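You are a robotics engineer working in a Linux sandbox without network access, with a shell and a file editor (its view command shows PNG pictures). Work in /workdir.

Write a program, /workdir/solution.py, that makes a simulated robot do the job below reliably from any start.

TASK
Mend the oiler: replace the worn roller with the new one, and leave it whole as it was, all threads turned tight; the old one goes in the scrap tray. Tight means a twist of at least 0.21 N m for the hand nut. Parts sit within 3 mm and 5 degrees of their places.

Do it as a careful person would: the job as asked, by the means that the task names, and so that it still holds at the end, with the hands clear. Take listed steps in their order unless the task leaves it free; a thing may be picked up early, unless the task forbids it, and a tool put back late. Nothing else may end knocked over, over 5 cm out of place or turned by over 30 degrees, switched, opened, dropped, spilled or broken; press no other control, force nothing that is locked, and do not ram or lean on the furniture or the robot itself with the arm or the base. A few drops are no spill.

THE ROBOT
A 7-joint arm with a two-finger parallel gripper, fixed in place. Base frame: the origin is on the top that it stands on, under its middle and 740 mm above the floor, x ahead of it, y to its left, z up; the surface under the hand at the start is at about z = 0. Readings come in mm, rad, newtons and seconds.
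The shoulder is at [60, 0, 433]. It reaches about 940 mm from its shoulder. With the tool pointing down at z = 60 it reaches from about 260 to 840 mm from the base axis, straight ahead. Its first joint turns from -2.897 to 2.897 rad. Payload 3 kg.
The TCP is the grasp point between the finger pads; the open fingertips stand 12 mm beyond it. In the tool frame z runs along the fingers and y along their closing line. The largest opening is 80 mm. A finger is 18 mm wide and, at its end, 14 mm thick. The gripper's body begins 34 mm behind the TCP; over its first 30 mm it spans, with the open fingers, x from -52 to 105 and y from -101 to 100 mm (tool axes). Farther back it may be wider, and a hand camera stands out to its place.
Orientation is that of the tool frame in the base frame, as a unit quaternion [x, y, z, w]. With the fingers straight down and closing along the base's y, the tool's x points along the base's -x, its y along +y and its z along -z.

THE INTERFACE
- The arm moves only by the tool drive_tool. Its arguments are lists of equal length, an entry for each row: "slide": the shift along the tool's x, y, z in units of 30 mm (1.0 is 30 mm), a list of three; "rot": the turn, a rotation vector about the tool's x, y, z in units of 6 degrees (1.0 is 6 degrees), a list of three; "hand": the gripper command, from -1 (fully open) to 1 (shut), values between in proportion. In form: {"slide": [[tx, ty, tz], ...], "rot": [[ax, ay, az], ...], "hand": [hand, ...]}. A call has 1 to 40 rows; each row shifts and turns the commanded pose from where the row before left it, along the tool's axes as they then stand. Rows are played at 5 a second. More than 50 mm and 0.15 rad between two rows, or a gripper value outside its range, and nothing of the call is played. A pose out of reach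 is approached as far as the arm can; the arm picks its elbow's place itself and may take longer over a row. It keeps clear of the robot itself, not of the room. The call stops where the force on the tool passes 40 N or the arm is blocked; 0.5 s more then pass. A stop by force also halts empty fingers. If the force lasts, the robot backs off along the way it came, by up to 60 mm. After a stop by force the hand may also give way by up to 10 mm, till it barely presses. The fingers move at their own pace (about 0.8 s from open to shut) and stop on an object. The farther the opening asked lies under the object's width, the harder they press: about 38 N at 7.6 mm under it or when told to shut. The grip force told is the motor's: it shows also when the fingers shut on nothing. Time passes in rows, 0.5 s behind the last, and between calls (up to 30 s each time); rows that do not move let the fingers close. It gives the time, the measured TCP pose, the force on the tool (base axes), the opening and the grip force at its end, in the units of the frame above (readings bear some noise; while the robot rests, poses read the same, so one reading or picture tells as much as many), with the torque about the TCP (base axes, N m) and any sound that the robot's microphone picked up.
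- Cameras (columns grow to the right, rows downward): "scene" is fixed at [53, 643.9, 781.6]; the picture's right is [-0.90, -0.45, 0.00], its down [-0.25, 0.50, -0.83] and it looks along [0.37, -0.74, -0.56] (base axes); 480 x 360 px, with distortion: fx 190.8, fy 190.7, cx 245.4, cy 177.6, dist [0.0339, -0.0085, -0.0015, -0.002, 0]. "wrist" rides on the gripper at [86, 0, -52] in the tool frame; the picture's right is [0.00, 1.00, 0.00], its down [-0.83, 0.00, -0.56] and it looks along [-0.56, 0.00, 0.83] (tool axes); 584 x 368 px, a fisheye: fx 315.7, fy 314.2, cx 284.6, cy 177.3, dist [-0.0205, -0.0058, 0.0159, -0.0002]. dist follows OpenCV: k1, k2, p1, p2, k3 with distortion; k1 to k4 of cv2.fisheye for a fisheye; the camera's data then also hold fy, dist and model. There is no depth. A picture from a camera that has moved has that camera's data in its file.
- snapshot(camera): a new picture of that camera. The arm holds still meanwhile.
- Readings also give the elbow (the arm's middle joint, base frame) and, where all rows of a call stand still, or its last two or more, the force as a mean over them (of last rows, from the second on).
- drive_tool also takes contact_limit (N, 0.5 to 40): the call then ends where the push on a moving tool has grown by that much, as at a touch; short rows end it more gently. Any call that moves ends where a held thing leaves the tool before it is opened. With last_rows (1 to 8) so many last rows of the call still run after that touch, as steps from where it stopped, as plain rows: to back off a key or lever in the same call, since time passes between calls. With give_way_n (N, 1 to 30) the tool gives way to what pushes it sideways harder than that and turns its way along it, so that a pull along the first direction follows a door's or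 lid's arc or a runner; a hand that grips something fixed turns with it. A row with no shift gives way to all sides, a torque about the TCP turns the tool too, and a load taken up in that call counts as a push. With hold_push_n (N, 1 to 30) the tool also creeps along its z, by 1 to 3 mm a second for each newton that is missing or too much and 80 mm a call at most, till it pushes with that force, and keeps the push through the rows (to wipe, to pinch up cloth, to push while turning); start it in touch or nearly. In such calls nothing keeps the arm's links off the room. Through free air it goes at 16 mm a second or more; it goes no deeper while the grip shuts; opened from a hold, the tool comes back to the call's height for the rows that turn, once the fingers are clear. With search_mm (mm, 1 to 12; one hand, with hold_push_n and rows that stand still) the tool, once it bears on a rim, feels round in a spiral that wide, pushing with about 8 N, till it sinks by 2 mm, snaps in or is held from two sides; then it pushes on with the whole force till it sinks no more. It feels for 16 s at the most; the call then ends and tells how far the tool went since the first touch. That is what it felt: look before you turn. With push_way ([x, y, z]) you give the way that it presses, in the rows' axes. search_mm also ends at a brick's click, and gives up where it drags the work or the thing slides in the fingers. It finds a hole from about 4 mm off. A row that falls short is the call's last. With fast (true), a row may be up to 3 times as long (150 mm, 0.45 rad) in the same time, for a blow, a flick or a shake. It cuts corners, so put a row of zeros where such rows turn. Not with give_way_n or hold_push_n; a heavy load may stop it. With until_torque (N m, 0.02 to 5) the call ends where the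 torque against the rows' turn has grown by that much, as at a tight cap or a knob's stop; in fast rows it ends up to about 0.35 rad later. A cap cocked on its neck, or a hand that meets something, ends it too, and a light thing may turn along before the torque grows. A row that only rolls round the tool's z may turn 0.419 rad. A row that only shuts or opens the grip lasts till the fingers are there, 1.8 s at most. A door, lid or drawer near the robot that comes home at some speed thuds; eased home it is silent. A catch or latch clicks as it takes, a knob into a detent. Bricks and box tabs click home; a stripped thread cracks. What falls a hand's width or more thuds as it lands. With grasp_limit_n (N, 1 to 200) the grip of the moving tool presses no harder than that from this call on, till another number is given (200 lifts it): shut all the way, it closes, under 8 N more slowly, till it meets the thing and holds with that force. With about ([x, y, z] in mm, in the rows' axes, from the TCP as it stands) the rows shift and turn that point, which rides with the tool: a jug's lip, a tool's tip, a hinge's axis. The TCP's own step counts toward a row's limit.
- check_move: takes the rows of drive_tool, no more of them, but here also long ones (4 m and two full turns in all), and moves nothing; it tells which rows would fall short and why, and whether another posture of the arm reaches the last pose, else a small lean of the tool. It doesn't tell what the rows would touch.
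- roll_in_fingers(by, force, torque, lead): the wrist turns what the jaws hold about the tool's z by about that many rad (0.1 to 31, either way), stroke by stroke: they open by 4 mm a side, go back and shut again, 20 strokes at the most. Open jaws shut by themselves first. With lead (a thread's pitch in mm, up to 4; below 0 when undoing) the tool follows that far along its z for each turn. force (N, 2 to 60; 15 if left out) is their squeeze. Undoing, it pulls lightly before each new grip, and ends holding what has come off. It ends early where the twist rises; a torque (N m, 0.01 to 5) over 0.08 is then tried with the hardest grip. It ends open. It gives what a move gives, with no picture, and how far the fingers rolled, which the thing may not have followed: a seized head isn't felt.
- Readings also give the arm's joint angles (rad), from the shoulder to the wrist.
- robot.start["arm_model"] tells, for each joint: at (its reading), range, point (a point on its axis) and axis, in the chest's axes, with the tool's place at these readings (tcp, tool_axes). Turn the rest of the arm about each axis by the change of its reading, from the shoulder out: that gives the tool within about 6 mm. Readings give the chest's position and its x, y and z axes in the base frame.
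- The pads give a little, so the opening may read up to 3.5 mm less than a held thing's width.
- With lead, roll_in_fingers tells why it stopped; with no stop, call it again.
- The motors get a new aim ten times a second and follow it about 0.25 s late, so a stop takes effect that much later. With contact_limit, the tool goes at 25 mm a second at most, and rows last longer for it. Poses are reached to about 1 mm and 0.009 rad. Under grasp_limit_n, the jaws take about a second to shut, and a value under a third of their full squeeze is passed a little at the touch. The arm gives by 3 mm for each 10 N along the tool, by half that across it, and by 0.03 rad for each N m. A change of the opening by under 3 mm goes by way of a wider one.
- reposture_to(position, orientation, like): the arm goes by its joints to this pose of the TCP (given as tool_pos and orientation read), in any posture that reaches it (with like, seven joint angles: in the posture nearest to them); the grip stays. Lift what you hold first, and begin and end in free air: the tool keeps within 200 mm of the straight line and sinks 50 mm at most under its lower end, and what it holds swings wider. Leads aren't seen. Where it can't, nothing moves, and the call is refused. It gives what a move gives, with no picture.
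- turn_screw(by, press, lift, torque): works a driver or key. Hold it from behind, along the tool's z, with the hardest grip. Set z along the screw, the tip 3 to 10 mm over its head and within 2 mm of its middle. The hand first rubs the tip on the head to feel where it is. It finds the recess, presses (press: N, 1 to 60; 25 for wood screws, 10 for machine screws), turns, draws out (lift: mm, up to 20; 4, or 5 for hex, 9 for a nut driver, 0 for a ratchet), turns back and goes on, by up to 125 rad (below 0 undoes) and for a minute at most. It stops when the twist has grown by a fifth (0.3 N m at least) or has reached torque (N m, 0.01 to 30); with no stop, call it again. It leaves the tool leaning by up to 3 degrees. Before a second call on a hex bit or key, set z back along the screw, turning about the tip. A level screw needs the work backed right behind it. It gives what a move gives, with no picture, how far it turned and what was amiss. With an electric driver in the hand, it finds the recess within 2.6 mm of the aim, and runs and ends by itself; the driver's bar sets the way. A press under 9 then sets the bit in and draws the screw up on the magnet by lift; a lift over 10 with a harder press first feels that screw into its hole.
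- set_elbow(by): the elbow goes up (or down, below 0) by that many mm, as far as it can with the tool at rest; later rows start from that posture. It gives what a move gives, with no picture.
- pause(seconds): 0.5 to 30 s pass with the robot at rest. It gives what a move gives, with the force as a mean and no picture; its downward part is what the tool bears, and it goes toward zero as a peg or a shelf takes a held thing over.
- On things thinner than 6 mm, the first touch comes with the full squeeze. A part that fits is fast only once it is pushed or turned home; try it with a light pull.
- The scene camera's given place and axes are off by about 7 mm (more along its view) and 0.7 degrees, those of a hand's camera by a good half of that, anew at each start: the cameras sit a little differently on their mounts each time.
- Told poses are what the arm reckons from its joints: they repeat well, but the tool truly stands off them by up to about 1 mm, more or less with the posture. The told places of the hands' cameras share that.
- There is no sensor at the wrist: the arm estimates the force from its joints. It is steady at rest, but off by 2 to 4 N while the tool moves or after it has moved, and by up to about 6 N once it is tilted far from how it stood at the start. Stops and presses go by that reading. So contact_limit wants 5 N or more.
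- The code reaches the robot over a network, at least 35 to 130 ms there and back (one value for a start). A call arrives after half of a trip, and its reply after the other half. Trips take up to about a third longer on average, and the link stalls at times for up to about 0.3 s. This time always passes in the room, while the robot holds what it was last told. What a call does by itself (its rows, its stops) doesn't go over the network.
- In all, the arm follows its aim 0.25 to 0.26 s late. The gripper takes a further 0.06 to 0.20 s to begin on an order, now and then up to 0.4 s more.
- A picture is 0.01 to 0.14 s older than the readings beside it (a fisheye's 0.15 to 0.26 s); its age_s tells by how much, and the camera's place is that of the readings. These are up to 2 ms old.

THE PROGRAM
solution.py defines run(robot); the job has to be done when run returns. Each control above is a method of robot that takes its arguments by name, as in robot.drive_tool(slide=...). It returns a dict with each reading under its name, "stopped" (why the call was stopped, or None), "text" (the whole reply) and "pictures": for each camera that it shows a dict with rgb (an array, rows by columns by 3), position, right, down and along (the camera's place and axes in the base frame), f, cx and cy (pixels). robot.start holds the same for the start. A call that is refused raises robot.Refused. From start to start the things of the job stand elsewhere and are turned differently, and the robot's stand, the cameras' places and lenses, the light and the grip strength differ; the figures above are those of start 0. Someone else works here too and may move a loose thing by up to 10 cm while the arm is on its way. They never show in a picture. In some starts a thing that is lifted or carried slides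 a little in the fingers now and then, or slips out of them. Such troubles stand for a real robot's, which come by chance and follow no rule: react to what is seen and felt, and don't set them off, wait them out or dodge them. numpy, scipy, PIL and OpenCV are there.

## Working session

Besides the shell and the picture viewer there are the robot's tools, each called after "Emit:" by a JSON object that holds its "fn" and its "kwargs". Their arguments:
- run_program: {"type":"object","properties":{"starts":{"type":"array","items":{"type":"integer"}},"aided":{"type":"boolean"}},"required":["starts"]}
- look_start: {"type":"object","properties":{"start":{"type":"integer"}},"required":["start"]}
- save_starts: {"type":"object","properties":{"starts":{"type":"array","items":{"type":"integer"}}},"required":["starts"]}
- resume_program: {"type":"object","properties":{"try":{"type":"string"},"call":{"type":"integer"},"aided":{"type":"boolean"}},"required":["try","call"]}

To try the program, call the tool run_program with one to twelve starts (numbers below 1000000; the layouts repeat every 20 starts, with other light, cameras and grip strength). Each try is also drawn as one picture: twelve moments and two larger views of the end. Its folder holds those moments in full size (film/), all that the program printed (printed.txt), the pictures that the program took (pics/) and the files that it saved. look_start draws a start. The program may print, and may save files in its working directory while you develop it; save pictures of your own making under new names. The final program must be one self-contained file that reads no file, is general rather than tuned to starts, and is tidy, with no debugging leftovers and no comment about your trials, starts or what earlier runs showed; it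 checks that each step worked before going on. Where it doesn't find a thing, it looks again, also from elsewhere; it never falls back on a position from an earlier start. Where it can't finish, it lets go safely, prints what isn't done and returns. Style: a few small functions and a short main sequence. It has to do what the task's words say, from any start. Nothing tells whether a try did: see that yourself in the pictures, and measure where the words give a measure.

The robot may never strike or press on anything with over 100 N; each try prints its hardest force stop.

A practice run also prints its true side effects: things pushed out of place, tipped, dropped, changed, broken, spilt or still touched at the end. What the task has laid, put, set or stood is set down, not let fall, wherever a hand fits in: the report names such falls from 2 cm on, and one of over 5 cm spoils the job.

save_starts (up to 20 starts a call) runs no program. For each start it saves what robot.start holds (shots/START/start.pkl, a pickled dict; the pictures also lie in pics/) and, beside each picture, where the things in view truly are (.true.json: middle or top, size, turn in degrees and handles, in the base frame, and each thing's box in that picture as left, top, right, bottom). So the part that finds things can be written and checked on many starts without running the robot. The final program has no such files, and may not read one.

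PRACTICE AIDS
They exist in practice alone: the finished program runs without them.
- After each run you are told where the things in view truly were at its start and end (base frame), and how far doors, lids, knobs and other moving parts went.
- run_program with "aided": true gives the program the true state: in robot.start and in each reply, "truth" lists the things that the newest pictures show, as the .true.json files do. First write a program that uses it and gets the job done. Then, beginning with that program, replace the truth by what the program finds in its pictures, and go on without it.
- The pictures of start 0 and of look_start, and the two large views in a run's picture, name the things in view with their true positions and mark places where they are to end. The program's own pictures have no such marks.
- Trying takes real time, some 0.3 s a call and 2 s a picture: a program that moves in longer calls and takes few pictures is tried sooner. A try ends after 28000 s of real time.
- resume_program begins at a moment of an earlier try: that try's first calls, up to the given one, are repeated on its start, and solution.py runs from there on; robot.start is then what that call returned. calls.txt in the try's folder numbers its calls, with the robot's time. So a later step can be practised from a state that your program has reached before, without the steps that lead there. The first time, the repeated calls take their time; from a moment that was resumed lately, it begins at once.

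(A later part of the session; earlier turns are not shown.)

```bash
cd /workdir; ls; wc -l src/*.py; cat mk.sh; cat src/a_base.py
```

```text
dev
m2.py
mk.sh
pics
runs
shots
solution.py
src
src_012
src_016
src_021
start0
tab.py
  179 src/a_base.py
  158 src/b_view.py
  137 src/c_arm.py
  284 src/d_site.py
  439 src/e_job.py
 1197 total
#!/bin/sh
cd /workdir; cat src/*.py $1 > solution.py; python3 -m pyflakes solution.py 2>/dev/null; python3 -c "import ast;ast.parse(open('solution.py').read())"; wc -l solution.py
"""Mend the strip oiler: swap its worn roller for the new one and build it up again.

Lengths are in mm and angles in degrees, unless a name says otherwise. A pose is a 4 x 4 matrix.
"""
from collections import namedtuple
from contextlib import suppress
from functools import cached_property
from itertools import chain, combinations, product

import cv2
import numpy as np
from numpy.linalg import inv, norm
from scipy.optimize import least_squares
from scipy.spatial.transform import Rotation


class Mishap(Exception):
    """A step did not work."""


# ---------------------------------------------------------------- geometry

def pose(x=0, y=0, z=0, yaw=0, pitch=0, roll=0):
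    T = np.eye(4)
    T[:3, :3] = Rotation.from_euler("ZYX", [yaw, pitch, roll], degrees=True).as_matrix()
    T[:3, 3] = x, y, z
    return T


def nudge(step):
    """The pose (or poses) for a shift and a rotation vector, six numbers in all."""
    T = np.tile(np.eye(4), step.shape[:-1] + (1, 1))
    T[..., :3, :3] = Rotation.from_rotvec(np.radians(step[..., 3:])).as_matrix()
    T[..., :3, 3] = step[..., :3]
    return T


def step_between(A, B):
    """The shift and rotation vector that lead from pose A to pose B, in the axes of A."""
    D = inv(A) @ B
    return np.r_[D[:3, 3], np.degrees(Rotation.from_matrix(D[:3, :3]).as_rotvec())]


def raised(T, height):
    return pose(z=height) @ T


def apply(T, points):
    return points @ T[..., :3, :3].swapaxes(-1, -2) + T[..., None, :3, 3]


def bearing(vector):
    return np.degrees(np.arctan2(vector[1], vector[0]))


def footing(T):
    """The level pose on the bench under a thing, however it has tumbled."""
    return pose(*T[:2, 3], yaw=bearing(T[:, 0]) if abs(T[2, 0]) < 0.9 else bearing(T[:, 1]) - 90)


def tilt(T):
    return np.degrees(np.arccos(np.clip(T[2, 2], -1, 1)))


def withdrawn(T, height):
    """A hand pose drawn up by a height, in the plane between its fingers."""
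    way = AXES[2] - T[2, 1] * T[:3, 1]
    return pose(*height * way / way[2]) @ T


def hand_pose(x=0, y=0, z=0, heading=0, lean=0, roll=0):
    """Fingers down, the camera behind them as seen along the heading; a lean lifts the camera."""
    return pose(x, y, z, heading) @ pose(roll=roll) @ pose(pitch=180 + lean)


# ---------------------------------------------------------------- shapes

AXES = np.eye(3)
Solid = namedtuple("Solid", "centre half axis")


def box(xs, ys, zs, axis=None):
    """A box; with an axis, the cylinder that fills it. One number stands for a centred width."""
    spans = np.array([(-s / 2, s / 2) if np.isscalar(s) else sorted(s) for s in (xs, ys, zs)])
    return Solid(spans.mean(1), np.diff(spans)[:, 0] / 2, axis)


def shifted(shape, by):
    return [solid._replace(centre=solid.centre + by) for solid in shape]


def cloud(shape, spacing):
    """Points that fill a shape."""
    points = []
    for centre, half, axis in shape:
        ticks = [np.linspace(-1, 1, int(np.ceil(2 * h / spacing)) + 1) for h in half]
        unit = np.stack(np.meshgrid(*ticks), -1).reshape(-1, 3)
        if axis is not None:
            across = np.arange(3) != axis
            unit[:, across] /= np.maximum(1, norm(unit[:, across], axis=1, keepdims=True))
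        points.append(centre + unit * half)
    return np.vstack(points)


def contour(solid, eye, spacing):
    """Points on a solid's edges and on its outline as seen from the eye, with their tangents."""
    centre, half, k = solid

    def line(middle, k):
        ticks = np.linspace(-1, 1, max(3, int(2 * half[k] / spacing)) + 2)[1:-1, None]
        return np.c_[middle + ticks * half[k] * AXES[k], np.tile(AXES[k], (len(ticks), 1))]

    def spoke(angle):
        return np.outer(np.cos(angle), AXES[k - 2]) + np.outer(np.sin(angle), AXES[k - 1])

    if k is None:
        return np.vstack([line(centre + half * (a * AXES[k - 1] + b * AXES[k - 2]), k)
                          for k, a, b in product(range(3), (-1, 1), (-1, 1))])
    radius, to_eye = half[k - 1], (eye - centre)[[k - 2, k - 1]]
    angles = np.linspace(0, 2 * np.pi, max(16, int(7 * radius / spacing)), endpoint=False)
    pieces = [np.c_[centre + end * half * AXES[k] + radius * spoke(angles), spoke(angles + np.pi / 2)]
              for end in (-1, 1)]
    if norm(to_eye) > radius:
        sides = np.radians(bearing(to_eye)) + np.arccos(radius / norm(to_eye)) * np.array([-1, 1])
        pieces += [line(middle, k) for middle in centre + radius * spoke(sides)]
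    return np.vstack(pieces)


def hidden(points, eye, solid):
    """Which points the solid hides from the eye."""
    centre, half, k = solid
    normals, depths = np.vstack([AXES, -AXES]), np.r_[half, half]
    if k is not None:
        angles = np.arange(32) * np.pi / 16
        facets = np.outer(np.cos(angles), AXES[k - 2]) + np.outer(np.sin(angles), AXES[k - 1])
        normals, depths = np.vstack([normals, facets]), np.r_[depths, np.full(32, half[k - 1])]
    rate = (eye - points) @ normals.T
    crossing = (depths - 0.25 - (points - centre) @ normals.T) / np.where(rate == 0, 1e-9, rate)
    return np.where(rate < 0, crossing, 0).max(1) < np.where(rate >= 0, crossing, 1).min(1)


def outline(shape, in_camera, around=()):
    """The edge points of a shape that the camera sees past the solids around it, and their tangents."""
    eye = inv(in_camera)[:3, 3]
    edges = np.vstack([contour(solid, eye, max(1, norm(eye - solid.centre) / 70)) for solid in shape])
    for solid in [*shape, *around]:
        edges = edges[~hidden(edges[:, :3], eye, solid)]
    return edges[:, :3], edges[:, 3:]


SIDES = (-1, 1)
FRAME = ([box(235.6, 83.3, (0, 9))]
         + [box((70.5 * s, 89.8 * s), 51.2, (9, 101)) for s in SIDES]
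         + [box((56 * s, 70.5 * s), (15 * t, 25.6 * t), (9, 101)) for s in SIDES for t in SIDES]
         + [box((76.6 * s, 83.4 * s), 6.8, (101, 126), 2) for s in SIDES])
ROLLER = [box(104.6, 39.4, 39.4, 0)] + [box((57.8 * s, 69.8 * s), 25.1, 43.4) for s in SIDES]
BAR = ([box(183.8, 44, (-35.4, -23.2)), box(29.4, 29.4, (-12, 10.4), 2), box(31.6, 31.6, (10.4, 12.4), 2)]
       + [box((75.4 * s, 84.6 * s), 9.2, (-23.22, -23.2), 2) for s in SIDES])
NUT = [box(26.3, 26.3, (-5.4, 4.6), 2), box(16, 16, (-10.5, -5.4), 2), box(8.7, 8.7, (4.58, 4.6), 2)]
TRAY = ([box(190, 120, (0, 4))] + [box(190, (57 * s, 60 * s), (4, 35)) for s in SIDES]
        + [box((92 * s, 95 * s), 120, (4, 35)) for s in SIDES])
PALM = [box(44, 202, (-34, -50)), box(64, 206, (-50, -105)), box((-53, 0), 44, (-43, -80)),
        box((25, 90), 30, (-65, -95))]
CAMERA, CAMERA_SEAT = [box(44, 42, (-28, 0))], pose(86, 0, -52, pitch=-34)
WRIST, FOREARM = [box(130, 130, (-105, -330), 2)], [box(136, (-65, 135), 136, 1)]


def hand_cloud(gap, spacing):
    return np.vstack([cloud(PALM + fingers(gap), spacing), apply(CAMERA_SEAT, cloud(CAMERA, spacing))])


def within(shape, points):
    """Whether any of the points lies inside a shape made of boxes."""
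    return any((abs(points - centre) < half).all(1).any() for centre, half, _ in shape)


def fingers(gap):
    return [box(width, (s * (gap / 2 + inner), s * (gap / 2 + outer)), span) for s in SIDES
            for width, inner, outer, span in ((21, -1, 16, (-10, 13)), (24, 4, 29, (-45, -8)))]
```

```bash
cd /workdir; cat src/b_view.py
```

```text
# ---------------------------------------------------------------- seeing

class View:
    """One picture of the hand camera. Colours are judged against that of the bench."""

    def __init__(self, picture, gap, tool):
        self.lens, self.gap, self.tool = picture, gap, tool
        self.told = pose(*picture["position"])
        axes = np.array([picture[name] for name in ("right", "down", "along")]).T
        self.told[:3, :3] = Rotation.from_matrix(axes).as_matrix()
        self.smooth = cv2.GaussianBlur(picture["rgb"].astype(np.float32), (0, 0), 0.9)
        self.tone = np.log(self.smooth + 45)
        self.mount(np.eye(4))

    def mount(self, correction):
        """Take the camera to sit off its told place by this much."""
        self.camera = self.told @ correction
        self.blind = self.silhouette(fingers(self.gap), self.tool, 3)

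    def pixels(self, points):
        """Where points, given in the camera's axes, lie in the picture."""
        lens = self.lens
        off_axis = np.hypot(points[..., 0], points[..., 1]) + 1e-9
        angle = np.minimum(np.arctan2(off_axis, points[..., 2]), 1.4)
        scale = angle * np.polyval([*lens["dist"][::-1], 1], angle ** 2) / off_axis
        return points[..., :2] * scale[..., None] * [lens["f"], lens["fy"]] + [lens["cx"], lens["cy"]]

    def on_level(self, pixels, height):
        """Where the rays through these pixels meet a level plane."""
        lens = self.lens
        matrix = np.array([[lens["f"], 0, lens["cx"]], [0, lens["fy"], lens["cy"]], [0, 0, 1]])
        flat = cv2.fisheye.undistortPoints(pixels.reshape(-1, 1, 2).astype(float), matrix, np.array(lens["dist"]))
        rays = np.c_[flat[:, 0], np.ones(len(flat))] @ self.camera[:3, :3].T
        drop = (height - self.camera[2, 3]) / np.minimum(rays[:, 2:], -1e-3)
        return self.camera[:2, 3] + rays[:, :2] * drop

    def lookup(self, image, pixels, *layer):
        """The image's values at these pixels, and which of the pixels are in plain sight."""
        exact = np.rint(pixels).astype(int)
        inside = np.clip(exact, 2, np.array(image.shape[1::-1]) - 3)
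        index = inside[..., 1], inside[..., 0]
        return image[index + layer], (exact == inside).all(-1) & ~self.blind[index]

    def silhouette(self, shape, place, margin):
        mask = np.zeros(self.tone.shape[:2], np.uint8)
        for solid in shape:
            pixels = self.pixels(apply(inv(self.camera) @ place, cloud([solid], solid.half.max() / 2)))
            cv2.fillConvexPoly(mask, cv2.convexHull(np.rint(pixels).astype(np.int32)), 1)
        return cv2.dilate(mask, np.ones((2 * margin + 1,) * 2, np.uint8)) > 0

    @cached_property
    def colours(self):
        red, green, blue = np.log(cv2.GaussianBlur(self.smooth, (0, 0), 0.8) + 4).transpose(2, 0, 1)
        warm, yellow = red - green, green - blue
        woody = (warm > 0.11) & (warm < 0.4) & (yellow > 0.22) & (yellow < 0.6)
        warm, yellow, light = (tone - np.median(np.r_[tone[woody], usual])
                               for tone, usual in ((warm, 0.2), (yellow, 0.35), (green, 4.8)))
        bleached = (warm < -0.07) & (warm > -0.36) & (yellow > -0.6)
        return {"wood": (warm > -0.07) & (warm < 0.13) & (yellow > -0.12) & (yellow < 0.2) & (light > -0.9),
                "red": (warm > 0.25) & (yellow < 0.2), "blue": yellow < -0.65,
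                "cream": bleached & (light > -0.25), "metal": (bleached & (light > -0.8)) | (yellow > 0.25),
                "brown": (light < -0.6) & (warm > -0.15) & (warm < 0.2) & (yellow > -0.3) & (yellow < 0.2)}

    def patches(self, colour, height):
        """Each patch of a colour, taken to lie at this height: its pose, length, width and share of bench around."""
        mask = cv2.morphologyEx(np.uint8(self.colours[colour] & ~self.blind), cv2.MORPH_OPEN, np.ones((3, 3)))
        for rim in cv2.findContours(mask, cv2.RETR_EXTERNAL, cv2.CHAIN_APPROX_NONE)[0]:
            if len(rim) > 14:
                rim = rim[:, 0]
                (x, y), sides, yaw = cv2.minAreaRect(np.float32(self.on_level(rim, height)))
                outward = rim - rim.mean(0)
                wood, seen = self.lookup(self.colours["wood"] | self.colours["red"],
                                         rim + 8 * outward / norm(outward, axis=1)[:, None])
                yield (pose(x, y, height, yaw + 90 * (sides[1] > sides[0])), max(sides), min(sides),
                       (wood & seen).sum() / (seen.sum() + 1))

    def project_edges(self, in_camera, points, tangents):
        pixels = self.pixels(apply(in_camera, points))
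        normals = (self.pixels(apply(in_camera, points + 0.1 * tangents)) - pixels)[..., ::-1] * [1, -1]
        return pixels, normals / (norm(normals, axis=-1, keepdims=True) + 1e-9)

    @cached_property
    def edge_distance(self):
        """For each pixel and each of eight directions, how far off the nearest such edge is."""
        tone = cv2.GaussianBlur(self.tone - 0.6 * self.tone.mean(2, keepdims=True), (0, 0), 0.9)
        dx, dy = (cv2.Sobel(tone, cv2.CV_32F, *order) / 8 for order in ((1, 0), (0, 1)))
        angle = np.arctan2(2 * (dx * dy).sum(2), (dx * dx - dy * dy).sum(2)) / 2
        strength = 1e4 * np.sqrt((dx * dx + dy * dy).sum(2))
        edges = cv2.Canny(*((strength * f(angle)).astype(np.int16) for f in (np.cos, np.sin)),
                          110, 180, L2gradient=True) > 0
        return np.dstack([cv2.distanceTransform(
            np.uint8(~(edges & (np.cos(2 * (angle - k * np.pi / 8)) > 0.75))), cv2.DIST_L2, 3) for k in range(8)])

    def support(self, in_camera, points, tangents, tolerance):
        """The share of an outline that lies on edges of the picture, for one pose or many."""
        pixels, normals = self.project_edges(in_camera, points, tangents)
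        direction = np.rint(np.arctan2(normals[..., 1], normals[..., 0]) * 8 / np.pi).astype(int) % 8
        distance, seen = self.lookup(self.edge_distance, pixels, direction)
        hits = np.exp(-0.5 * (distance / tolerance) ** 2) * seen
        return hits.sum(-1) / (seen.sum(-1) + 0.1 * (~seen).sum(-1) + 1)

    def match_edges(self, in_camera, shape, around, reach):
        """For the shape's edge points: the picture's nearest edge, its normal, and a weight."""
        points, tangents = outline(shape, in_camera, around)
        pixels, normals = self.project_edges(in_camera, points, tangents)
        seen = self.lookup(self.blind, pixels)[1]
        points, pixels, normals = points[seen], pixels[seen], normals[seen]
        if not seen.any():
            return points, pixels, normals, np.zeros(0)
        offsets = np.arange(-reach - 1.5, reach + 1.6, 0.5)
        scan = pixels[:, None] + offsets[:, None] * normals[:, None]
        beside = normals[:, None, ::-1] * [1, -1]
        tone = sum(cv2.remap(self.tone, np.float32(scan + k * beside), None, cv2.INTER_LINEAR,
                             borderMode=cv2.BORDER_REPLICATE) for k in (-1.5, 0, 1.5)) / 3
        change = tone[:, 2:] - tone[:, :-2]
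        change = norm(change - 0.6 * change.mean(2, keepdims=True), axis=2)
        before, here, after, offsets = change[:, :-2], change[:, 1:-1], change[:, 2:], offsets[2:-2]
        peaks = here * (here >= before) * (here >= after)
        best = (np.minimum(peaks, 0.12) * np.exp(-(offsets / reach) ** 2)).argmax(1)
        index = np.arange(len(points)), best
        finer = (before - after)[index] / np.minimum((before - 2 * here + after)[index], -1e-9)
        found = pixels + (offsets[best] + 0.25 * np.clip(finer, -1, 1))[:, None] * normals
        return points, found, normals, np.clip((peaks[index] - 0.014) / 0.04, 0, 1)


def align(views, shape, in_camera, spread, reaches, around=()):
    """The numbers, each likely within its spread, for which in_camera(view, numbers) fits the edges."""
    numbers = np.zeros(len(spread))
    for reach in reaches:
        matches = [view.match_edges(in_camera(view, numbers * spread), shape, around, reach) for view in views]

        def misfit(numbers):
            gaps = np.concatenate([
                weights * ((view.pixels(apply(in_camera(view, numbers * spread), points)) - found) * normals).sum(1)
                for view, (points, found, normals, weights) in zip(views, matches)])
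            return np.r_[np.sign(gaps) * np.sqrt(np.log1p((4 * gaps / reach) ** 2)) * reach / 6, numbers]

        numbers = least_squares(misfit, numbers, max_nfev=12).x
    return numbers * spread


def locate(view, shape, guess, spread, around=()):
    """The pose near the guess that best fits the picture, and the share of its outline that is found."""
    spread, random = np.array(spread, float), np.random.default_rng(0)
    start = inv(view.camera) @ guess
    points, tangents = outline(shape, start, around)
    sparse = slice(None, None, len(points) // 250 + 1)
    blur = 150 * spread[:3].max() / norm(start[:3, 3])
    best = np.zeros((1, 6))
    for scale in (1, 0.5, 0.25, 0.12, 0.06):
        trials = np.r_[best, random.choice(best, 900) + scale * random.normal(size=(900, 6))]
        scores = view.support(start @ nudge(trials * spread), points[sparse], tangents[sparse], max(1.5, blur * scale))
        best = trials[np.argsort(0.004 * (trials ** 2).sum(1) - scores)[:25]]
    start = start @ nudge(best[0] * spread)
    found = start @ nudge(align([view], shape, lambda _, step: start @ nudge(step), spread, (5, 3, 2, 2), around))
    return view.camera @ found, view.support(found, *outline(shape, found, around), 2)
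```

```bash
cd /workdir; cat src/c_arm.py
```

```text
# ---------------------------------------------------------------- moving

SHOULDER = np.array([60, 0, 0])
SHOULDER_HEIGHT, WRIST_BEHIND, WRIST_ASIDE = 433, 207, 88
FOLDED, STRETCHED = 180, 708


def wrist(T):
    """Where the wrist's joint lies for a hand pose: behind the hand and aside, toward the shoulder."""
    way = inv(T)[:3] @ np.r_[SHOULDER[:2], SHOULDER_HEIGHT, 1]
    return T @ pose(z=-WRIST_BEHIND, yaw=bearing(way)) @ pose(WRIST_ASIDE)


def stretch(T):
    return norm(wrist(T)[:3, 3] - SHOULDER - [0, 0, SHOULDER_HEIGHT])


def within_reach(T):
    """The pose, drawn in or out if it lies too far from the robot or too near."""
    outward = pose(yaw=bearing(T[:3, 3] - SHOULDER))[:2, 0]
    for _ in range(300):
        distance = stretch(T)
        if FOLDED <= distance <= STRETCHED:
            break
        T = pose(*outward * np.sign(FOLDED - distance)) @ T
    return T


def polar(T):
    """Radius, azimuth, height and wrist twist of a hand pose, and what is left of its turn."""
    x, y, z = T[:3, 3] - SHOULDER
    azimuth, heading = bearing((x, y)), bearing(T[:3, 1]) - 90
    twist = (azimuth - heading + 225) % 360 - 225
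    return np.array([np.hypot(x, y), azimuth, z, twist]), pose(yaw=-heading) @ pose(*-T[:3, 3]) @ T


def path(A, B, step, turn=8):
    """Poses from A to B that go round the robot and keep the wrist within its range."""
    (a, slant_a), (b, slant_b) = polar(A), polar(B)
    change, swing = b - a, step_between(slant_a, slant_b)
    length = norm([change[0], np.radians(change[1]) * max(a[0], b[0]), change[2]])
    count = int(np.ceil(max(1, length / step, (abs(change[1] - change[3]) + norm(swing)) / turn)))
    poses = []
    for share in np.linspace(0, 1, count + 1)[1:]:
        radius, azimuth, z, twist = a + share * change
        poses.append(pose(*SHOULDER, azimuth) @ pose(radius, 0, z, -twist) @ slant_a @ nudge(share * swing))
    return [within_reach(T) for T in poses]


class Arm:
    """The arm and gripper: aim is the commanded pose, tool the measured one."""

    def __init__(self, robot):
        self.robot, self.opening = robot, 80
        self.note(robot.start)
        self.aim = self.tool

    def note(self, reply):
        self.reply, self.gap = reply, reply["finger_gap"]
        self.tool = pose(*reply["tool_pos"])
        self.tool[:3, :3] = Rotation.from_quat(reply["orientation"]).as_matrix()

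    def rows(self, poses):
        """Rows through the poses, rounded as finely as the arm takes them, and the pose where they end."""
        aim, steps = self.aim, np.zeros((len(poses), 6))
        for step, T in zip(steps, poses):
            exact = step_between(aim, T)
            step[:] = np.r_[exact[:3].round(1), np.degrees(np.radians(exact[3:]).round(3))]
            aim = aim @ nudge(step)
        return {"slide": (steps[:, :3] / 30).tolist(), "rot": (steps[:, 3:] / 6).tolist(),
                "hand": [1 - self.opening / 40] * len(poses)}, aim

    def play(self, poses, **options):
        """Go through the poses; tell whether the arm got to the last one."""
        for first in range(0, len(poses), 40):
            rows, aim = self.rows(poses[first:first + 40])
            try:
                self.note(self.robot.drive_tool(**rows, **options))
            except self.robot.Refused as refusal:
                raise Mishap(f"a move was refused ({refusal})") from None
            self.aim = aim
            if self.reply["stopped"] or "out of reach" in self.reply["text"] or "search_mm" in options:
                self.aim = self.tool
                return False
        return True

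    def go(self, *goals, step=45):
        """Move through free air."""
        self.aim = self.aim @ nudge(step_between(self.aim, self.tool) / 2)
        poses = [self.aim]
        for goal in goals:
            poses += path(poses[-1], within_reach(goal), step)
        if not self.play(poses[1:] + poses[-1:]):
            raise Mishap("the arm was stopped on its way")

    def feel(self, goal, limit, step=5):
        """Go to a pose, or straight up by a height, minding contact; tell whether the way was free."""
        goal = raised(self.aim, goal) if np.isscalar(goal) else goal
        far = [T for T in path(self.aim, goal, step, 1) if norm((T - goal)[:3, 3]) > 7]
        return self.play(far + path([self.aim, *far][-1], goal, min(step, 2), 1), contact_limit=limit)

    def grip(self, opening):
        self.opening = min(80, opening)
        self.play([self.aim])

    def roll_left(self, way):
        """How far the wrist can still roll one way: clockwise from above is 1."""
        twist, joint = polar(self.aim)[0][3], np.degrees(self.reply["joint angles"][6])
        return min(90 - joint, 105 - twist) if way > 0 else max(-180 - joint, -195 - twist)

    def spin(self, angle, lead=0):
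        """Roll about the fingers, clockwise from above, advancing by a thread's lead."""
        shares = np.linspace(0, 1, int(abs(angle) / 23) + 2)[1:]
        if not self.play([self.aim @ pose(z=lead * share * angle / 360, yaw=share * angle) for share in shares]):
            raise Mishap("the wrist was stopped in a turn")

    def unwind(self):
        """Work near the base swings the elbow round; take it back over the top, high in the air."""
        if abs(self.reply["joint angles"][2]) > 1.5:
            azimuth = np.radians(polar(self.aim)[0][1])
            above = hand_pose(*SHOULDER[:2] + 430 * np.array([np.cos(azimuth), np.sin(azimuth)]), 420,
                              np.degrees(azimuth))
            self.go(raised(self.aim, 420 - self.aim[2, 3]), above)
            with suppress(self.robot.Refused):
                self.note(self.robot.reposture_to(position=self.reply["tool_pos"],
                                                  orientation=self.reply["orientation"],
                                                  like=[azimuth, 0, 0, 2, 0, 1.1, 0]))
                self.aim = self.tool

    def can_reach(self, goal):
        if not -205 < polar(goal)[0][3] < 115 or not FOLDED + 3 < stretch(goal) < STRETCHED - 3:
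            return False
        above = within_reach(raised(goal, max(0, 200 - goal[2, 3])))
        rows, _ = self.rows(path(self.aim, above, 100, 25) + path(above, goal, 100))
        return "would fall short" not in self.robot.check_move(**rows)
```

```bash
cd /workdir; cat src/d_site.py
```

```text
# ---------------------------------------------------------------- the work place

# patch, level: the size of the coloured patch that gives a thing away, and its height over the origin.
# postures: the ways it can lie on the bench, upright first. turns: those that leave it looking the same.
# grips: the first suits the oiler. play: how the thing may shift and turn between the fingers.
# entry: how high over its seat it first meets the posts or studs.
Kind = namedtuple("Kind", "shape colour patch level postures turns width grips play seat entry")
LEAN = 26
SPARE_GRIPS = [hand_pose(x, lean=lean, roll=roll) @ pose(z=-6 - abs(roll) / 9)
               for roll in (0, 12, -12, 22, -22) for lean in (LEAN, 12, 0, -10) for x in (0, -22, 22, -40, 40)
               if abs(lean * roll) < 400]
FELT = Kind(ROLLER, "cream", (104, 40), 0, [pose(z=21)] + [pose(z=19.7, roll=roll) for roll in (72, 84, -84, -72)],
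            (0, 180), 39.7, [hand_pose(-34, 0, 6.5, 0, LEAN)] + SPARE_GRIPS, (4, 0.5, 2, 3, 3, 0.5), pose(z=37), 86)
HAND_NUT = Kind(NUT, "red", (29, 24), 2,
                [pose(z=10.5), pose(z=4.6, roll=180)] + [pose(0, 0, 13.2, yaw, 90) for yaw in range(0, 360, 30)],
                (0, 45, -45, 90, -90, 135, -135, 180), 27.1, [hand_pose(z=5.5, lean=lean) for lean in (0, -25, 44)],
                (2, 0.5, 0.7, 0.5, 2, 0.01), pose(80, 0, 124.5), 12.5)
KINDS = {
    "first nut": HAND_NUT._replace(seat=pose(-80, 0, 124.5)),
    "second nut": HAND_NUT,
    "oil bar": Kind(BAR, "metal", (184, 47), -26, [pose(z=35)], (0, 180), 29.8,
                    [hand_pose(0, 0, 1, 0, LEAN), hand_pose(z=2)], (2, 0.5, 2, 0.5, 3, 3), pose(z=137), 24),
    "pressure roller": FELT._replace(colour="blue", grips=[hand_pose(-5, 0, 6.5, 0, 8)] + SPARE_GRIPS,
                                     seat=pose(z=79), entry=44),
    "worn roller": FELT._replace(colour="brown"),
    "new roller": FELT,
    "scrap tray": Kind(TRAY, "red", (190, 120), 30, [pose()], (0, 180), *[None] * 5),
}
CELL, CELLS = 5, 260
LEVELS = (280, 230, 180, 140, 110, 85, 65, 50, 38, 26, 14, 0)


def facing(T, turns, heading=None):
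    """Of a symmetric thing's poses, the one nearest to a heading; by default, one that suits the wrist."""
    heading = bearing(T[:3, 3] - SHOULDER) + 30 if heading is None else heading
    return max((T @ pose(yaw=turn) for turn in turns), key=lambda T: T[:, 0] @ pose(yaw=heading)[:, 0])


def rest(name):
    """The height of a thing's origin when it stands upright on the bench."""
    return KINDS[name].postures[0][2, 3]


def locate_lying(view, name, guess):
    """Locate a thing that lies on the bench much as guessed."""
    axes = abs(inv(guess) @ footing(guess))[:3, :3]
    spread = np.r_[axes @ (4, 4, 0.5), axes @ ((0.2, 0.2, 2) if tilt(guess) < 15 else (5, 0.2, 6))]
    return locate(view, KINDS[name].shape, guess, spread)


def find_posture(view, name, ground):
    """Of the ways that a thing can lie at a place, the one that fits the picture best, and its support."""
    fits = [locate_lying(view, name, ground @ posture) for posture in KINDS[name].postures]
    return max(fits, key=lambda fit: fit[1] + 0.03 * (fit is fits[0]))


def widened(heights, margin):
    disc = cv2.getStructuringElement(cv2.MORPH_ELLIPSE, (2 * round(abs(margin) / CELL) + 1,) * 2)
    return (cv2.dilate if margin > 0 else cv2.erode)(heights, disc)


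class Site:
    """What is known of the oiler, the loose things and the room around them."""

    def __init__(self, robot):
        self.arm = Arm(robot)
        self.correction = np.eye(4)
        self.oiler = None
        self.relief, self.votes = np.full((CELLS, CELLS), LEVELS[0], np.float32), np.zeros((CELLS, CELLS))
        self.seated = ["worn roller", "pressure roller", "oil bar", "first nut", "second nut"]
        self.loose, self.slack, self.barred = {}, dict.fromkeys(KINDS, 0), []
        self.held, self.in_hand, self.gauged = None, None, False

    def seat(self, name):
        return self.oiler @ KINDS[name].seat

    def holds(self):
        return self.held is not None and self.arm.gap > KINDS[self.held].width - 8

    def assembly(self, without=None):
        return sum((shifted(KINDS[name].shape, KINDS[name].seat[:3, 3]) for name in self.seated if name != without),
                   FRAME)

    def things(self, without=None):
        return [(self.assembly(), self.oiler)] + [(KINDS[name].shape, T) for name, T in self.loose.items()
                                                  if name != without]

    # ---- pictures

    def look(self):
        """Take a picture; if a thing is held, measure how it lies in the hand and blank it out."""
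        picture = self.arm.robot.snapshot(camera="wrist")["pictures"]["wrist"]
        view = View(picture, self.arm.gap, self.arm.tool)
        view.mount(self.correction)
        self.camera_in_tool = inv(view.tool) @ view.camera
        if self.held:
            self.gauge(view)
        return view

    def gauge(self, view):
        """A held thing may have slid, or swung about the line between the fingers."""
        if not self.holds():
            raise Mishap("it slipped out of the fingers")
        kind, fits = KINDS[self.held], []
        for swing, widen in [(0, 1), (0, 3)] + [(swing * side, 2) for swing in (10, 22, 35, 50) for side in SIDES]:
            fits.append(locate(view, kind.shape, view.tool @ pose(pitch=swing) @ self.in_hand,
                               widen * np.array(kind.play)))
            if fits[-1][1] > 0.65:
                break
        place, support = max(fits, key=lambda fit: fit[1] + 0.1 * (fit is fits[0]))
        self.gauged = support > 0.55
        if self.gauged:
            self.in_hand = inv(view.tool) @ place
        view.blind |= view.silhouette(kind.shape, view.tool @ self.in_hand, 4)

    def viewpoint(self, point, heading, lean, distance):
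        """The hand pose from which the camera looks straight at a point."""
        camera = hand_pose(heading=heading, lean=lean) @ self.camera_in_tool
        return hand_pose(*(point - camera[:3, 3] - distance * camera[:3, 2]), heading, lean)

    def look_at(self, point, distance, turns=(0,), leans=(LEAN, 10, -5)):
        """Look from the first free viewpoint; turns count from the direction away from the robot."""
        for further, lean, turn in product((0, 100, 200), leans, turns):
            goal = self.viewpoint(point, bearing(point - SHOULDER) + turn, lean, distance + further)
            if self.headroom(goal, self.hand_points()) > 15 and self.arm.can_reach(goal):
                self.travel(goal)
                break
        return self.look()

    def spot_oiler(self, view):
        """Two red nuts, as far apart as the studs, with the oiler's outline under them."""
        nuts = [T[:3, 3] for T, length, width, _ in view.patches("red", 127) if 17 < width and length < 42]
        fits = [locate(view, self.assembly(), pose(*(a + b)[:2] / 2, yaw=bearing(a - b)), (5, 5, 5, 0.5, 0.5, 2))
                for a, b in combinations(nuts, 2) if abs(norm(a - b) - 160) < 14]
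        T, support = max(fits, key=lambda fit: fit[1], default=(None, 0))
        return facing(pose(*T[:2, 3], yaw=bearing(T[:, 0])), (0, 180)) if support > 0.45 else None

    def spot(self, name, view):
        """Where the picture shows a loose thing, or None; of several, the nearest to its last place."""
        kind = KINDS[name]
        last = self.loose.get(name, self.oiler)[:2, 3]
        others = [T[:2, 3] for other, T in self.loose.items() if other != name and KINDS[other].shape is kind.shape]
        guesses = [footing(T) for T, *size, bench in view.patches(kind.colour, rest(name) + kind.level)
                   if np.allclose(size, kind.patch, rtol=0.22, atol=5) and bench > 0.3
                   and all(norm(T[:2, 3] - other) > 15 for other in others)]
        for guess in sorted(guesses, key=lambda T: norm(T[:2, 3] - last)):
            place, support = find_posture(view, name, facing(guess, kind.turns))
            if support > 0.5:
                return place
        return None

    def search(self, name):
        """Look for a loose thing where it last was, then in widening rounds; then look closely at how it lies."""
        last = self.loose.get(name, self.oiler)[:3, 3] * [1, 1, 0]
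        rounds = [last + radius * pose(yaw=yaw)[:3, 0]
                  for radius, yaws in ((170, 90), (400, 45)) for yaw in range(0, 360, yaws)]
        for point, distance, turn in [(last, 260, 0), (last, 400, -80)] + [(point, 380, 0) for point in rounds]:
            place = self.spot(name, self.look_at(point, distance, (turn, 80)))
            if place is not None:
                self.loose[name] = place
                view = self.look_at(place[:3, 3], 110 + KINDS[name].patch[0], (0, 70, -70, 140), (0, LEAN))
                closer, support = find_posture(view, name, footing(place))
                self.loose[name] = closer if support > 0.6 else place
                return
        raise Mishap(f"the {name} was not found")

    # ---- room

    def cell(self, points):
        index = np.rint((points[..., :2] - self.oiler[:2, 3]) / CELL + CELLS / 2).astype(int).clip(0, CELLS - 1)
        return index[..., 0], index[..., 1]

    def carve(self, views):
        """Map how high unknown things may stand: there is air wherever the bench shows through.

        Bench that most pictures do not show may lie under a roof, and proves nothing.
        """
        ground = self.oiler[:2, 3] + CELL * (np.indices((CELLS, CELLS)).transpose(1, 2, 0) - CELLS / 2)

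        def sight(view, level):
            clear = np.any([view.colours["wood"]] + [view.silhouette(*thing, 5) for thing in self.things()], 0)
            points = np.dstack([ground, np.full((CELLS, CELLS), level)])
            return view.lookup(cv2.medianBlur(np.uint8(clear), 3) > 0, view.pixels(apply(inv(view.camera), points)))

        for free, seen in (sight(view, 0) for view in views):
            self.votes += seen * np.where(free, 2, -3)
        for view, level in product(views, LEVELS):
            eye, height = view.camera[:2, 3], view.camera[2, 3]
            behind = eye + (ground - eye) * height / max(1, height - level)
            free = np.all(sight(view, level), 0) & (self.votes[self.cell(behind)] > 0)
            self.relief[free] = np.minimum(self.relief[free], level)

    def heights(self, margin, without=None):
        """The height of everything on the bench, widened by a margin; one below zero trims the unknown things."""
        known = np.zeros_like(self.relief)
        for shape, place in self.things(without):
            points = apply(place, cloud(shape, 4))
            np.maximum.at(known, self.cell(points), points[:, 2])
        heights = np.maximum(widened(self.relief, margin), widened(known, max(margin, CELL)))
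        return np.where(heights > 0, heights + 3, -10)

    def distance_to(self, cells, points):
        return CELL * cv2.distanceTransform(np.uint8(~cells), cv2.DIST_L2, 3)[self.cell(points)]

    def hand_points(self, gap=None):
        points = [hand_cloud(self.arm.opening if gap is None else gap, 12), cloud(WRIST, 30)]
        return np.vstack(points + ([apply(self.in_hand, cloud(KINDS[self.held].shape, 12))] if self.held else []))

    def headroom(self, tools, points, margin=10, without=None):
        """How far the points, riding on each hand pose, stay above what is under them."""
        points = apply(np.array(tools), points)
        return (points[..., 2] - self.heights(margin, without)[self.cell(points)]).min(-1)

    def can_reach(self, goal):
        """Whether the arm gets to a pose with its forearm clear, and has not been stopped on its way there before."""
        return (all(norm(step_between(goal, T)) > 25 for T in self.barred)
                and self.headroom(wrist(goal), cloud(FOREARM, 20), -40) > -8 and self.arm.can_reach(goal))

    def travel(self, goal):
        """Go up, across at a height that clears everything, and down to the goal."""
        start = self.arm.aim
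        level = max(start[2, 3], goal[2, 3])
        start, above = (within_reach(raised(T, level - T[2, 3])) for T in (start, goal))
        lift = max(0, 12 - self.headroom([start] + path(start, above, 20), self.hand_points(), 15).min())
        self.arm.go(raised(start, lift), raised(above, lift), goal, step=25 if self.held else 45)


# ---------------------------------------------------------------- the survey

def find_oiler(site):
    """Turn the camera about; failing that, try again from above the bench that was seen."""
    arm = site.arm
    spot = arm.tool[:3, 3]
    for _ in range(3):
        bench = [spot[:2]]
        for turn in (None, 0, 70, -70, -110, 150):
            if turn is not None:
                arm.go(hand_pose(*spot[:2], 430, bearing(spot - SHOULDER) + turn, 10))
            view = site.look()
            site.oiler = site.spot_oiler(view)
            if site.oiler is not None:
                return
            bench += list(view.on_level(np.argwhere(view.colours["wood"])[::100, ::-1], 0))
        middle = np.median(bench, 0) - SHOULDER[:2]
        spot = SHOULDER + np.r_[middle * np.clip(norm(middle), 400, 550) / norm(middle), 0]
    raise Mishap("the oiler was not found")


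def calibrate(site, views):
    """Fit the oiler's place and the camera's true seat on the hand to several pictures."""
    shape, spread = site.assembly(), np.array([3, 3, 6, 0.6, 0.6, 0.6, 10, 10, 0.5, 0.05, 0.05, 3])
    for view in views:
        view.mount(site.correction)
    numbers = align(views, shape, lambda view, x: inv(view.camera @ nudge(x[:6])) @ site.oiler @ nudge(x[6:]),
                    spread, (14, 10, 6, 4, 3, 2, 2))
    site.correction, site.oiler = site.correction @ nudge(numbers[:6]), site.oiler @ nudge(numbers[6:])
    for view in views:
        view.mount(site.correction)
    places = [inv(view.camera) @ site.oiler for view in views]
    if np.median([view.support(T, *outline(shape, T), 2) for view, T in zip(views, places)]) < 0.5:
        raise Mishap("the oiler's outline does not fit the pictures")


def survey(site):
    """Find the oiler, the new roller and the tray, and map the free room."""
    find_oiler(site)
    top, radial = raised(site.oiler, 110)[:3, 3], bearing(site.oiler[:3, 3] - SHOULDER)
    site.arm.go(raised(site.arm.aim, 20))
    views = []
    for turn, lean, distance in ((-85, 25, 360), (0, 25, 360), (85, 25, 360), (170, 25, 360),
                                 (160, 5, 230), (70, 34, 190), (-10, 0, 220), (-80, 10, 210)):
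        goal = site.viewpoint(top, radial + turn, lean, distance)
        if site.arm.can_reach(goal):
            site.arm.go(goal)
            views.append(site.look())
    calibrate(site, views)
    for name, view in product(("new roller", "scrap tray"), views):
        if name not in site.loose and (place := site.spot(name, view)) is not None:
            site.loose[name] = place
    site.carve(views)
    for name in {"new roller", "scrap tray"} - set(site.loose):
        site.search(name)
```

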